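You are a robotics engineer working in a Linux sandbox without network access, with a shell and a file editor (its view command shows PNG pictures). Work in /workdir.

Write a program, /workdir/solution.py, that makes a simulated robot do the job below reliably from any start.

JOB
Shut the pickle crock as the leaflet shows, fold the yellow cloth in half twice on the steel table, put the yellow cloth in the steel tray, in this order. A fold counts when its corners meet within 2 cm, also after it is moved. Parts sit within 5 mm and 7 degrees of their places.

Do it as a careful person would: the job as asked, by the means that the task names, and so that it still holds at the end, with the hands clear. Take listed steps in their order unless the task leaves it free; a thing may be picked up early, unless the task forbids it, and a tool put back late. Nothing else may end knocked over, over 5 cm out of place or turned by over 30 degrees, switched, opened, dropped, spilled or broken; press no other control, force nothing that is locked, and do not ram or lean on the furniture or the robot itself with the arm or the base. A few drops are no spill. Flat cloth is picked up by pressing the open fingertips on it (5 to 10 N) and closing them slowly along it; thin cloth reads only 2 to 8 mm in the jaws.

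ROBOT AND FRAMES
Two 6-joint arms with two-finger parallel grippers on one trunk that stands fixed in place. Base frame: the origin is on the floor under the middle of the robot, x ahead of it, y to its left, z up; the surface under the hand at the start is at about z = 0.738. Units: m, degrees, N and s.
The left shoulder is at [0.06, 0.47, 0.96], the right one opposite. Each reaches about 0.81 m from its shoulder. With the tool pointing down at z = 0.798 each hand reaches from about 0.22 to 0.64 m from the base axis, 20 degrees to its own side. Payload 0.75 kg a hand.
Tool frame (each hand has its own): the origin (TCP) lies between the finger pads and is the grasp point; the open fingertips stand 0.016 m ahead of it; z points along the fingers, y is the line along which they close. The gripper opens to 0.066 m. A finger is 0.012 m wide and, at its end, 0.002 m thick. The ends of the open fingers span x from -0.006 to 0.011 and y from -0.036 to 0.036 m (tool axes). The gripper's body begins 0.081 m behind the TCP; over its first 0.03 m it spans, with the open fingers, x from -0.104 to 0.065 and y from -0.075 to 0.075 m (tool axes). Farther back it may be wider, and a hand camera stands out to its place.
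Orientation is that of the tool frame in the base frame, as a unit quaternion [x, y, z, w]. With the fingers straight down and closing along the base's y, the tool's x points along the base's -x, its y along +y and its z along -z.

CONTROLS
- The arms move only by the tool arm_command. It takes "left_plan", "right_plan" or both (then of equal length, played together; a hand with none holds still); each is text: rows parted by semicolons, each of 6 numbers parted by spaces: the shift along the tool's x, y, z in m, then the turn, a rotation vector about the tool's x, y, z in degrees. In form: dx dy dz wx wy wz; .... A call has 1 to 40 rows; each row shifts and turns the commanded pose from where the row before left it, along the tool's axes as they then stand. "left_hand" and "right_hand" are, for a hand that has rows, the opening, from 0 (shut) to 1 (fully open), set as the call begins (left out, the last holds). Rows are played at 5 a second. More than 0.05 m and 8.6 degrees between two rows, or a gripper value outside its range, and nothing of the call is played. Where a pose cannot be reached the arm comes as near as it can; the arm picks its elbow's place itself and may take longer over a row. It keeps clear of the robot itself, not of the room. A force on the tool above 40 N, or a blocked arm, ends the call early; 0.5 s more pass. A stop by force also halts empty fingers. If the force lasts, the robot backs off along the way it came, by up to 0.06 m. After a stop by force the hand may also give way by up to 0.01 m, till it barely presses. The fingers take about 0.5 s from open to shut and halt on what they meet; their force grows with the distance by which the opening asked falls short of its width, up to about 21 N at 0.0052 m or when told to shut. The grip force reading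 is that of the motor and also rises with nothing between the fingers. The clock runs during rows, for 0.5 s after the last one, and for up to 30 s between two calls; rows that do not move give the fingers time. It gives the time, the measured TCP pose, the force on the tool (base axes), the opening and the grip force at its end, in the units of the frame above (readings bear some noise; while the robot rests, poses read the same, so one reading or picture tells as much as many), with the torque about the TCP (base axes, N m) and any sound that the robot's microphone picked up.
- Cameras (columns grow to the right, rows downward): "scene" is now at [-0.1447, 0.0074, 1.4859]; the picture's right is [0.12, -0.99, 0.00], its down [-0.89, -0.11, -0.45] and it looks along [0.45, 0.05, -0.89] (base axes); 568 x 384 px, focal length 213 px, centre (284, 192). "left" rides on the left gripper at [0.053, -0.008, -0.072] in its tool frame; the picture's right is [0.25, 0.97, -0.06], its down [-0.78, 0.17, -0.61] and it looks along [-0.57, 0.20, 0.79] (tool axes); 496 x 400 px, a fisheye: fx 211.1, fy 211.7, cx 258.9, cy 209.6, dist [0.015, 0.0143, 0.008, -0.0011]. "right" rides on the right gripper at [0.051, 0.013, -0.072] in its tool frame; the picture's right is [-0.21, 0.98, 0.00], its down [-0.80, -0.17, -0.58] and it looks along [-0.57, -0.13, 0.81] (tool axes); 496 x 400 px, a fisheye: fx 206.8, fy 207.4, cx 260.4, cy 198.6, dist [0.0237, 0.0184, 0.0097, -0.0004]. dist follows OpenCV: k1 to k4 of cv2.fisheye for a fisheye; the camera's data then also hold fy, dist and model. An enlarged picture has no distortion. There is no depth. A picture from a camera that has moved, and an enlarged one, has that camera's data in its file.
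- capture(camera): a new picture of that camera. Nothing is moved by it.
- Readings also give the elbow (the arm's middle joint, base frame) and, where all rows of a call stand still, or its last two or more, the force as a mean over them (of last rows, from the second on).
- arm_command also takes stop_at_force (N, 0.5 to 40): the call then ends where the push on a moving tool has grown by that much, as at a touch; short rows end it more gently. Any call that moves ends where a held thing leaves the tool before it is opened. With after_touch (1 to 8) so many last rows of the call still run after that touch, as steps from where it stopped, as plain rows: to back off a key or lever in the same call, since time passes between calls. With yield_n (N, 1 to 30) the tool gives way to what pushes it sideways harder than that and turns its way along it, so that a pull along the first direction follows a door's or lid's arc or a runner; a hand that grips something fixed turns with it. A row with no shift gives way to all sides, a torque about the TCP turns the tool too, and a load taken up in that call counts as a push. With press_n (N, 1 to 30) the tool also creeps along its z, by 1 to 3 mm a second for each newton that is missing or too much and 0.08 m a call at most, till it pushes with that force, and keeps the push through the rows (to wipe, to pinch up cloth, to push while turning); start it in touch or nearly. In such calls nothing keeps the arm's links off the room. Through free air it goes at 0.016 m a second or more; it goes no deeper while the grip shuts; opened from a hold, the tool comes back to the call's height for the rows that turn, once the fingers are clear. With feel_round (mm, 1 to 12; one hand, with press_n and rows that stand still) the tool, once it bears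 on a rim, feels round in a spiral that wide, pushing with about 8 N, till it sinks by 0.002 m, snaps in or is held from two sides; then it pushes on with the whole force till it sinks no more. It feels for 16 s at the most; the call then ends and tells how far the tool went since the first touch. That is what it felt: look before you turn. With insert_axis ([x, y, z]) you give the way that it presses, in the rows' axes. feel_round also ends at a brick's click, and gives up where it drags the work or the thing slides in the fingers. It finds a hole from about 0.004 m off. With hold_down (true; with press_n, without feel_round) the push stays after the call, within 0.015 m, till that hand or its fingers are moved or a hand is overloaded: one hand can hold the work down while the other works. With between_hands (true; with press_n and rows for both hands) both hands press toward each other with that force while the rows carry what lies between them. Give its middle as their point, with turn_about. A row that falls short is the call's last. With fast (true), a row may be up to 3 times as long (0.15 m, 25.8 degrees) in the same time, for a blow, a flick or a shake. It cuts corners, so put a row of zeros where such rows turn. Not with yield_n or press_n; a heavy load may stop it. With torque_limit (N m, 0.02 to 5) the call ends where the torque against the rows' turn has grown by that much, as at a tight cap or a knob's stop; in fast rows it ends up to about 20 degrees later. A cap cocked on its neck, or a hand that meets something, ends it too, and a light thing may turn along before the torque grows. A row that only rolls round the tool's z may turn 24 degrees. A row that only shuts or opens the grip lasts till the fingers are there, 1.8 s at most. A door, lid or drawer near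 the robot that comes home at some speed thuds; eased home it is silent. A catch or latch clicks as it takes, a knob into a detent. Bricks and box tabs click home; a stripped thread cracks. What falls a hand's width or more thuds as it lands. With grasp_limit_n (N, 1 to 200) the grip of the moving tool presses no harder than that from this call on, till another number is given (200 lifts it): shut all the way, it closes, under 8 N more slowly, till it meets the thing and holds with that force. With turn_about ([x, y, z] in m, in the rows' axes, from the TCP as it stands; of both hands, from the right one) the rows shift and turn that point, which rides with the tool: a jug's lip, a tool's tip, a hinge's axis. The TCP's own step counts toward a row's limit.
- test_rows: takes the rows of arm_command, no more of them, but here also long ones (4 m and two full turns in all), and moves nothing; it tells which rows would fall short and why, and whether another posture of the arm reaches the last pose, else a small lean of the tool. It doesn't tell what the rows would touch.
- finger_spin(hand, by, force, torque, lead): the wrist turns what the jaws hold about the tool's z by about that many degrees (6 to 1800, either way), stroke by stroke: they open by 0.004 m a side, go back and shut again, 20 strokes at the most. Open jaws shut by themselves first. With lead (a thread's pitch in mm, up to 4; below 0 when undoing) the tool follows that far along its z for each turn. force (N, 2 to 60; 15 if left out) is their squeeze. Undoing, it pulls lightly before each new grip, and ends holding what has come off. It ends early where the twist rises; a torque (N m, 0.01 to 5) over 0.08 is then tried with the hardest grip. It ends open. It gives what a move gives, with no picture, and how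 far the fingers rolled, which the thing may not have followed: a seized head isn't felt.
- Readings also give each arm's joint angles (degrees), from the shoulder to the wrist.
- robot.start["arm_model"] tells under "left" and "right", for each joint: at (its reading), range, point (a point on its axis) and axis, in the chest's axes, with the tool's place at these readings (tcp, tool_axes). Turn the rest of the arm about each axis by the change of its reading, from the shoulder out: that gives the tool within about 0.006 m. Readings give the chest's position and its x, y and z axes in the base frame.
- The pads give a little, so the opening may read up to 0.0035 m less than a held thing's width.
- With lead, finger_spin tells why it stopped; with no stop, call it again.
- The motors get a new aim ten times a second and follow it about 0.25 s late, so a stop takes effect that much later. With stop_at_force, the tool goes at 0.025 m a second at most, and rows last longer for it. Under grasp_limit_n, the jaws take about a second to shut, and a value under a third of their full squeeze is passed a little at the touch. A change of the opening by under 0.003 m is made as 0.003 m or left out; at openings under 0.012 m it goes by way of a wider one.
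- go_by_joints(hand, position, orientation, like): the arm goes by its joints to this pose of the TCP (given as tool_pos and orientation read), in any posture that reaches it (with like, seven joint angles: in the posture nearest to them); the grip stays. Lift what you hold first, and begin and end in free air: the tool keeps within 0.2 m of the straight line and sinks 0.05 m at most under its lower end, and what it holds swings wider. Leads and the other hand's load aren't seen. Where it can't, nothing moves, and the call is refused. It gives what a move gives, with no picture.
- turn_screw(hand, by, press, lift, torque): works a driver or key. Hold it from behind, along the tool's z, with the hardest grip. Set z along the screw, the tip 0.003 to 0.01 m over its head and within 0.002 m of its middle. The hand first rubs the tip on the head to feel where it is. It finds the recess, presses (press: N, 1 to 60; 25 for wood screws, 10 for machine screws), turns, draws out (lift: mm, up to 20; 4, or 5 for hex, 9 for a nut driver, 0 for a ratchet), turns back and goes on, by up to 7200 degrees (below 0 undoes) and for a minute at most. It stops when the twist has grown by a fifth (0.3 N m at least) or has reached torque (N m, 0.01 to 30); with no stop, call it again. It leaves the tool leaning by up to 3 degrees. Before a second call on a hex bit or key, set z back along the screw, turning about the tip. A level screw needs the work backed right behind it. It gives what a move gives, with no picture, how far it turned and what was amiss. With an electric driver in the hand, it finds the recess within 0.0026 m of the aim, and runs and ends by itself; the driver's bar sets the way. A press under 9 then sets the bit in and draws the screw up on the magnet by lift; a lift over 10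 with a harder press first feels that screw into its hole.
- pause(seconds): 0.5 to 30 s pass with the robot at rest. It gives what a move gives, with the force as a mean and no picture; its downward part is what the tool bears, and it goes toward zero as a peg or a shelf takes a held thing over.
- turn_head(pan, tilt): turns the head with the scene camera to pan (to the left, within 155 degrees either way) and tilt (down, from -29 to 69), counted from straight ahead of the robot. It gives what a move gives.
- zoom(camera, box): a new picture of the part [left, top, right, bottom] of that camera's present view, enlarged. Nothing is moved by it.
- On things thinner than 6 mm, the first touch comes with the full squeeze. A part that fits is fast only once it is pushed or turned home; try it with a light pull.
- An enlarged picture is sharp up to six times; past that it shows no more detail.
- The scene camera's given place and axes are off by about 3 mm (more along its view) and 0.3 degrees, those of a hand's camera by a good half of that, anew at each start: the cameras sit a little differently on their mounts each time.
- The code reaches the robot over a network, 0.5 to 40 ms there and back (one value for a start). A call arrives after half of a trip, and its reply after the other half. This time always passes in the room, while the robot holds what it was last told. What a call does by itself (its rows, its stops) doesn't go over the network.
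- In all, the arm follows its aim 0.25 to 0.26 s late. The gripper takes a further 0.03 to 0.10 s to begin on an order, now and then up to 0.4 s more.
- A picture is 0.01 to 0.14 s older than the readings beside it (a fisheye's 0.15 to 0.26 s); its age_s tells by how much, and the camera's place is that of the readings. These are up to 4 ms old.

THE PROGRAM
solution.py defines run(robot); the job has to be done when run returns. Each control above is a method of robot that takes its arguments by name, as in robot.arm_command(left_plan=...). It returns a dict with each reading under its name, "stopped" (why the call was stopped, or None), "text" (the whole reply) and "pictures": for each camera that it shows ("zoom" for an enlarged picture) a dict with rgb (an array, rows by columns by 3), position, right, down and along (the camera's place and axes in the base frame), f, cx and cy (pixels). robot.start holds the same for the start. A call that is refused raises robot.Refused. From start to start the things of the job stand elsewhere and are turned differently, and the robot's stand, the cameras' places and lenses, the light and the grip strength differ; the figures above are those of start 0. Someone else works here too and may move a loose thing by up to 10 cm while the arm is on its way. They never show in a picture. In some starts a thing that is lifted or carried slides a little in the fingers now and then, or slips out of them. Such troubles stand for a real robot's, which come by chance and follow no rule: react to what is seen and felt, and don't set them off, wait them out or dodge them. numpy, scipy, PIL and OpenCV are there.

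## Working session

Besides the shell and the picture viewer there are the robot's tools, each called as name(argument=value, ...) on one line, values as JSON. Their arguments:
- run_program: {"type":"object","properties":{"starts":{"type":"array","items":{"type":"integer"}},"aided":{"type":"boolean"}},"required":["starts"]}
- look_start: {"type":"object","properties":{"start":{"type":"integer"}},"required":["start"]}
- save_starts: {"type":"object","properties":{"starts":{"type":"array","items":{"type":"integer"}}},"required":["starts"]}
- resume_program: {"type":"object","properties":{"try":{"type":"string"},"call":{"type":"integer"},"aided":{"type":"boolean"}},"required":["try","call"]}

Start 0 reads:
clock: 0.0
left_tool_pos: [0.3827, 0.2223, 1.0191]
left_orientation: [0.002, 1.0, 0.007, -0.009]
left_wrist_force: [-0.1, 0.2, -0.6]
left_ft_torque: [-0.02, -0.04, -0.02]
left_gripper_width: 0.0659
left_grip_force: 0.0
left_joint angles: [37.5, 10.4, 0.0, 84.5, 0.0, 86.4, 37.3]
left_elbow: [0.1489, 0.4012, 1.2439]
right_tool_pos: [0.2795, -0.0701, 1.0673]
right_orientation: [-0.004, 1.0, -0.01, -0.006]
right_wrist_force: [0.8, 0.4, -0.1]
right_ft_torque: [0.0, -0.02, 0.04]
right_gripper_width: 0.0659
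right_grip_force: 0.0
right_joint angles: [61.2, 21.4, 0.0, 59.1, 0.1, 100.8, 60.7]
right_elbow: [0.14, -0.3251, 1.2181]
chest position: [-0.0, -0.0001, 0.9599]
chest axes: [[1.0, 0.0003, 0.0], [-0.0003, 1.0, 0.0], [0.0, 0.0, 1.0]]
head pan, tilt: [6.9, 63.3]
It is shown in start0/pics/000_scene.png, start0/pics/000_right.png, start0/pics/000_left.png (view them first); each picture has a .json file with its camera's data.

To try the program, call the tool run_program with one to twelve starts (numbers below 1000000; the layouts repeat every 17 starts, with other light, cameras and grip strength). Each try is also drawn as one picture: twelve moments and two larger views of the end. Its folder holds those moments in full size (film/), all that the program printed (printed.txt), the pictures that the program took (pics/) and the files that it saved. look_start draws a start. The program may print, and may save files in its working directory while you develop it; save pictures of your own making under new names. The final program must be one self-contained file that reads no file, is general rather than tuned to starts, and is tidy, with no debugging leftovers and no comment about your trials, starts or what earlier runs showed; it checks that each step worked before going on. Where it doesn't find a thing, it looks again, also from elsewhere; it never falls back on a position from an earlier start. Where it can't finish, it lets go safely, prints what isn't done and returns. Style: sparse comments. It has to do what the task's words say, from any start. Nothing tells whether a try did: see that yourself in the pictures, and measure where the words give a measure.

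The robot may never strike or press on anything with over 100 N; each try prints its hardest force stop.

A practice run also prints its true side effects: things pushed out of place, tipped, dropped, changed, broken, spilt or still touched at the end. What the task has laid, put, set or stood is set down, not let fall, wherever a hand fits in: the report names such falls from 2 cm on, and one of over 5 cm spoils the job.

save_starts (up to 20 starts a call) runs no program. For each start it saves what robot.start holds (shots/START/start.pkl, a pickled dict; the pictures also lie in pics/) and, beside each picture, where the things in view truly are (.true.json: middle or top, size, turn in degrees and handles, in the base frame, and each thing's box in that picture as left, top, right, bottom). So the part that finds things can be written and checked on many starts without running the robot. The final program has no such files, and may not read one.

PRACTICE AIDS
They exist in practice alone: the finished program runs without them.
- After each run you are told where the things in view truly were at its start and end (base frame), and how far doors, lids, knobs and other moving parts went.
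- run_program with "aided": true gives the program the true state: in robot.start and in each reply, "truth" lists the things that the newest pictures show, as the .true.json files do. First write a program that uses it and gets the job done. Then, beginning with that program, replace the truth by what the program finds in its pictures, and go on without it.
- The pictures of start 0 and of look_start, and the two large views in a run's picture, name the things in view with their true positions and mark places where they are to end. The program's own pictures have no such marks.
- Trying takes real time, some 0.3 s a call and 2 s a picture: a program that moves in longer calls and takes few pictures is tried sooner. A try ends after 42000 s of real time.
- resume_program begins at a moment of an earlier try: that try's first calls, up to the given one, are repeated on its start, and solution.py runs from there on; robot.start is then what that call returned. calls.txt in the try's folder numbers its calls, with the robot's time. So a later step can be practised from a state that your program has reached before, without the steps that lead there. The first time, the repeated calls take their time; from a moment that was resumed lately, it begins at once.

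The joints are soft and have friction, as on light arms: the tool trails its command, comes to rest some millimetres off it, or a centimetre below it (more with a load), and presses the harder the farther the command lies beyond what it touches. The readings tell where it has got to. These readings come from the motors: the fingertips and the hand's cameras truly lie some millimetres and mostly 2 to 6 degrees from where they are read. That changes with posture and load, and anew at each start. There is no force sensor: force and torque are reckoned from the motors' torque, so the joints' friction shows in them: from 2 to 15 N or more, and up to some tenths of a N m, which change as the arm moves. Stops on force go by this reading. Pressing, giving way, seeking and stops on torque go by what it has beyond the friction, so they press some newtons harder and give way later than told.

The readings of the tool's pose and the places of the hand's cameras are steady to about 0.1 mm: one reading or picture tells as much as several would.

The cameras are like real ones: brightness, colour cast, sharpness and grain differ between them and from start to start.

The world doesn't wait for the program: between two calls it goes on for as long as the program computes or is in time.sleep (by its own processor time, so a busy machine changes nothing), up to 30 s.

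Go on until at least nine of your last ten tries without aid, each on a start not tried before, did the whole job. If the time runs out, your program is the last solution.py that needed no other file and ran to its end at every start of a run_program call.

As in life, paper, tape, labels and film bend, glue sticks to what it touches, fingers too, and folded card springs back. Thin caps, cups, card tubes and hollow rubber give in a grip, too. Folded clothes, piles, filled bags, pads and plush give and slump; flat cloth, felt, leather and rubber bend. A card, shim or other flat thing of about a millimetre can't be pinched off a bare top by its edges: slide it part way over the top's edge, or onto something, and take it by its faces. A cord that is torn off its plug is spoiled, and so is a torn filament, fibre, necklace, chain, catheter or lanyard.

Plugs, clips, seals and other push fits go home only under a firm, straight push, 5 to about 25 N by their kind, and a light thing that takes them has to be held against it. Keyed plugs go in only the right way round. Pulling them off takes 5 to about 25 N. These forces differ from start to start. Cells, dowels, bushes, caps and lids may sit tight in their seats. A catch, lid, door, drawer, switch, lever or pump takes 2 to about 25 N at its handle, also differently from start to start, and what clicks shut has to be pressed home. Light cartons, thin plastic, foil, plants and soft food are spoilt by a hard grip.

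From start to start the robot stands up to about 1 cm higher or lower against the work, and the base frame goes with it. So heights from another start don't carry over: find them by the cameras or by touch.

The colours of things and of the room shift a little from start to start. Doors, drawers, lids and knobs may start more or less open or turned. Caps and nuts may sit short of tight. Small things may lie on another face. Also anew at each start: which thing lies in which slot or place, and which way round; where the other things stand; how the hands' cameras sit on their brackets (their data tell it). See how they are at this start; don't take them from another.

```bash
cd /workdir; ls -laR . | head -50; cat start0/pics/*.json; nproc; free -g; python3 -c "import cv2, scipy, numpy; print(cv2.__version__, scipy.__version__, numpy.__version__)"; pip list 2>/dev/null
```

```text
.:
total 16
drwxr-xr-x  4 agent agent 4096 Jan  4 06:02 .
drwxr-xr-x 22 root  root  4096 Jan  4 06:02 ..
drwxr-xr-x  2 agent agent 4096 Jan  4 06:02 pics
drwxr-xr-x  3 agent agent 4096 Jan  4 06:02 start0

./pics:
total 8
drwxr-xr-x 2 agent agent 4096 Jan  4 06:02 .
drwxr-xr-x 4 agent agent 4096 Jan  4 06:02 ..

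./start0:
total 12
drwxr-xr-x 3 agent agent 4096 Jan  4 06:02 .
drwxr-xr-x 4 agent agent 4096 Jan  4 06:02 ..
drwxr-xr-x 2 agent agent 4096 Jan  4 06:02 pics

./start0/pics:
total 832
drwxr-xr-x 2 agent agent   4096 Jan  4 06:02 .
drwxr-xr-x 3 agent agent   4096 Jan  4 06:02 ..
-rw-r--r-- 1 agent agent    271 Jan  1  1970 000_left.json
-rw-r--r-- 1 agent agent 272256 Jan  1  1970 000_left.png
-rw-r--r-- 1 agent agent    277 Jan  1  1970 000_right.json
-rw-r--r-- 1 agent agent 237639 Jan  1  1970 000_right.png
-rw-r--r-- 1 agent agent    198 Jan  1  1970 000_scene.json
-rw-r--r-- 1 agent agent 312914 Jan  1  1970 000_scene.png
{"position": [0.3316, 0.2123, 1.092], "right": [-0.2475, 0.9656, 0.0794], "down": [0.7907, 0.1539, 0.5926], "along": [0.5599, 0.2094, -0.8016], "f": 211.1, "cx": 258.9, "cy": 209.6, "fy": 211.7, "dist": [0.015, 0.0143, 0.008, -0.0011], "model": "fisheye", "age_s": 0.243}{"position": [0.2279, -0.0575, 1.1393], "right": [0.2011, 0.9792, -0.0255], "down": [0.8052, -0.1505, 0.5736], "along": [0.5579, -0.1358, -0.8188], "f": 206.8, "cx": 260.4, "cy": 198.6, "fy": 207.4, "dist": [0.0237, 0.0184, 0.0097, -0.0004], "model": "fisheye", "age_s": 0.259}{"position": [-0.1447, 0.0074, 1.4859], "right": [0.1198, -0.9928, 0.0], "down": [-0.8867, -0.107, -0.4497], "along": [0.4465, 0.0539, -0.8932], "f": 212.6, "cx": 284.0, "cy": 192.0, "age_s": 0.032}2
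               total        used        free      shared  buff/cache   available
Mem:               3           0           3           0           0           3
Swap:              0           0           0
4.12.0 1.16.1 2.3.5
```

View /workdir/start0/pics/000_scene.png

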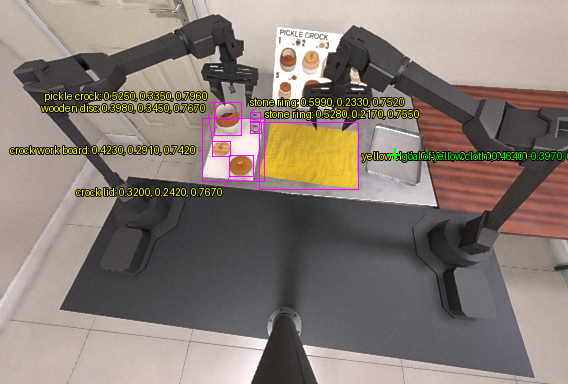

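View /workdir/start0/pics/000_right.png

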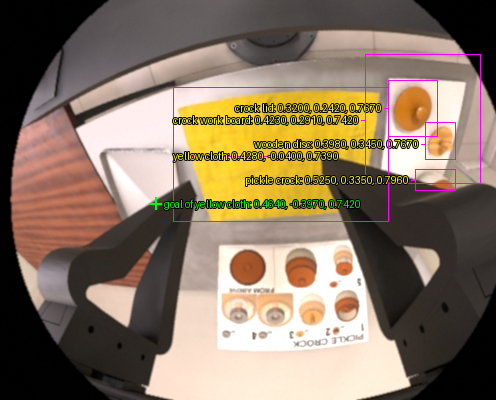

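View /workdir/start0/pics/000_left.png

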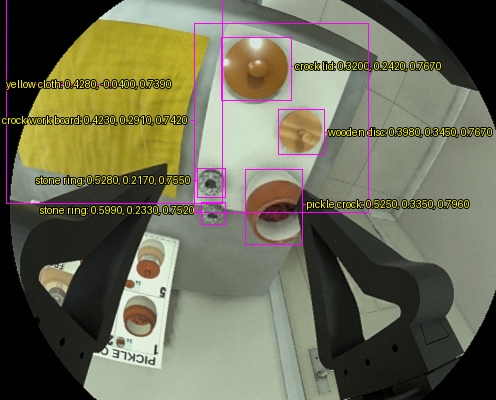

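save_starts(starts=[0,1,2,3,4,5,6,7,8,9,10,11,12,13,14,15,16])

```text
shots/0: start.pkl, pics/000_scene.true.json, pics/000_right.true.json, pics/000_left.true.json
shots/1: start.pkl, pics/000_scene.true.json, pics/000_right.true.json, pics/000_left.true.json
shots/2: start.pkl, pics/000_scene.true.json, pics/000_right.true.json, pics/000_left.true.json
shots/3: start.pkl, pics/000_scene.true.json, pics/000_right.true.json, pics/000_left.true.json
shots/4: start.pkl, pics/000_scene.true.json, pics/000_right.true.json, pics/000_left.true.json
shots/5: start.pkl, pics/000_scene.true.json, pics/000_right.true.json, pics/000_left.true.json
shots/6: start.pkl, pics/000_scene.true.json, pics/000_right.true.json, pics/000_left.true.json
shots/7: start.pkl, pics/000_scene.true.json, pics/000_right.true.json, pics/000_left.true.json
shots/8: start.pkl, pics/000_scene.true.json, pics/000_right.true.json, pics/000_left.true.json
shots/9: start.pkl, pics/000_scene.true.json, pics/000_right.true.json, pics/000_left.true.json
shots/10: start.pkl, pics/000_scene.true.json, pics/000_right.true.json, pics/000_left.true.json
shots/11: start.pkl, pics/000_scene.true.json, pics/000_right.true.json, pics/000_left.true.json
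shots/12: start.pkl, pics/000_scene.true.json, pics/000_right.true.json, pics/000_left.true.json
shots/13: start.pkl, pics/000_scene.true.json, pics/000_right.true.json, pics/000_left.true.json
shots/14: start.pkl, pics/000_scene.true.json, pics/000_right.true.json, pics/000_left.true.json
shots/15: start.pkl, pics/000_scene.true.json, pics/000_right.true.json, pics/000_left.true.json
shots/16: start.pkl, pics/000_scene.true.json, pics/000_right.true.json, pics/000_left.true.json
```

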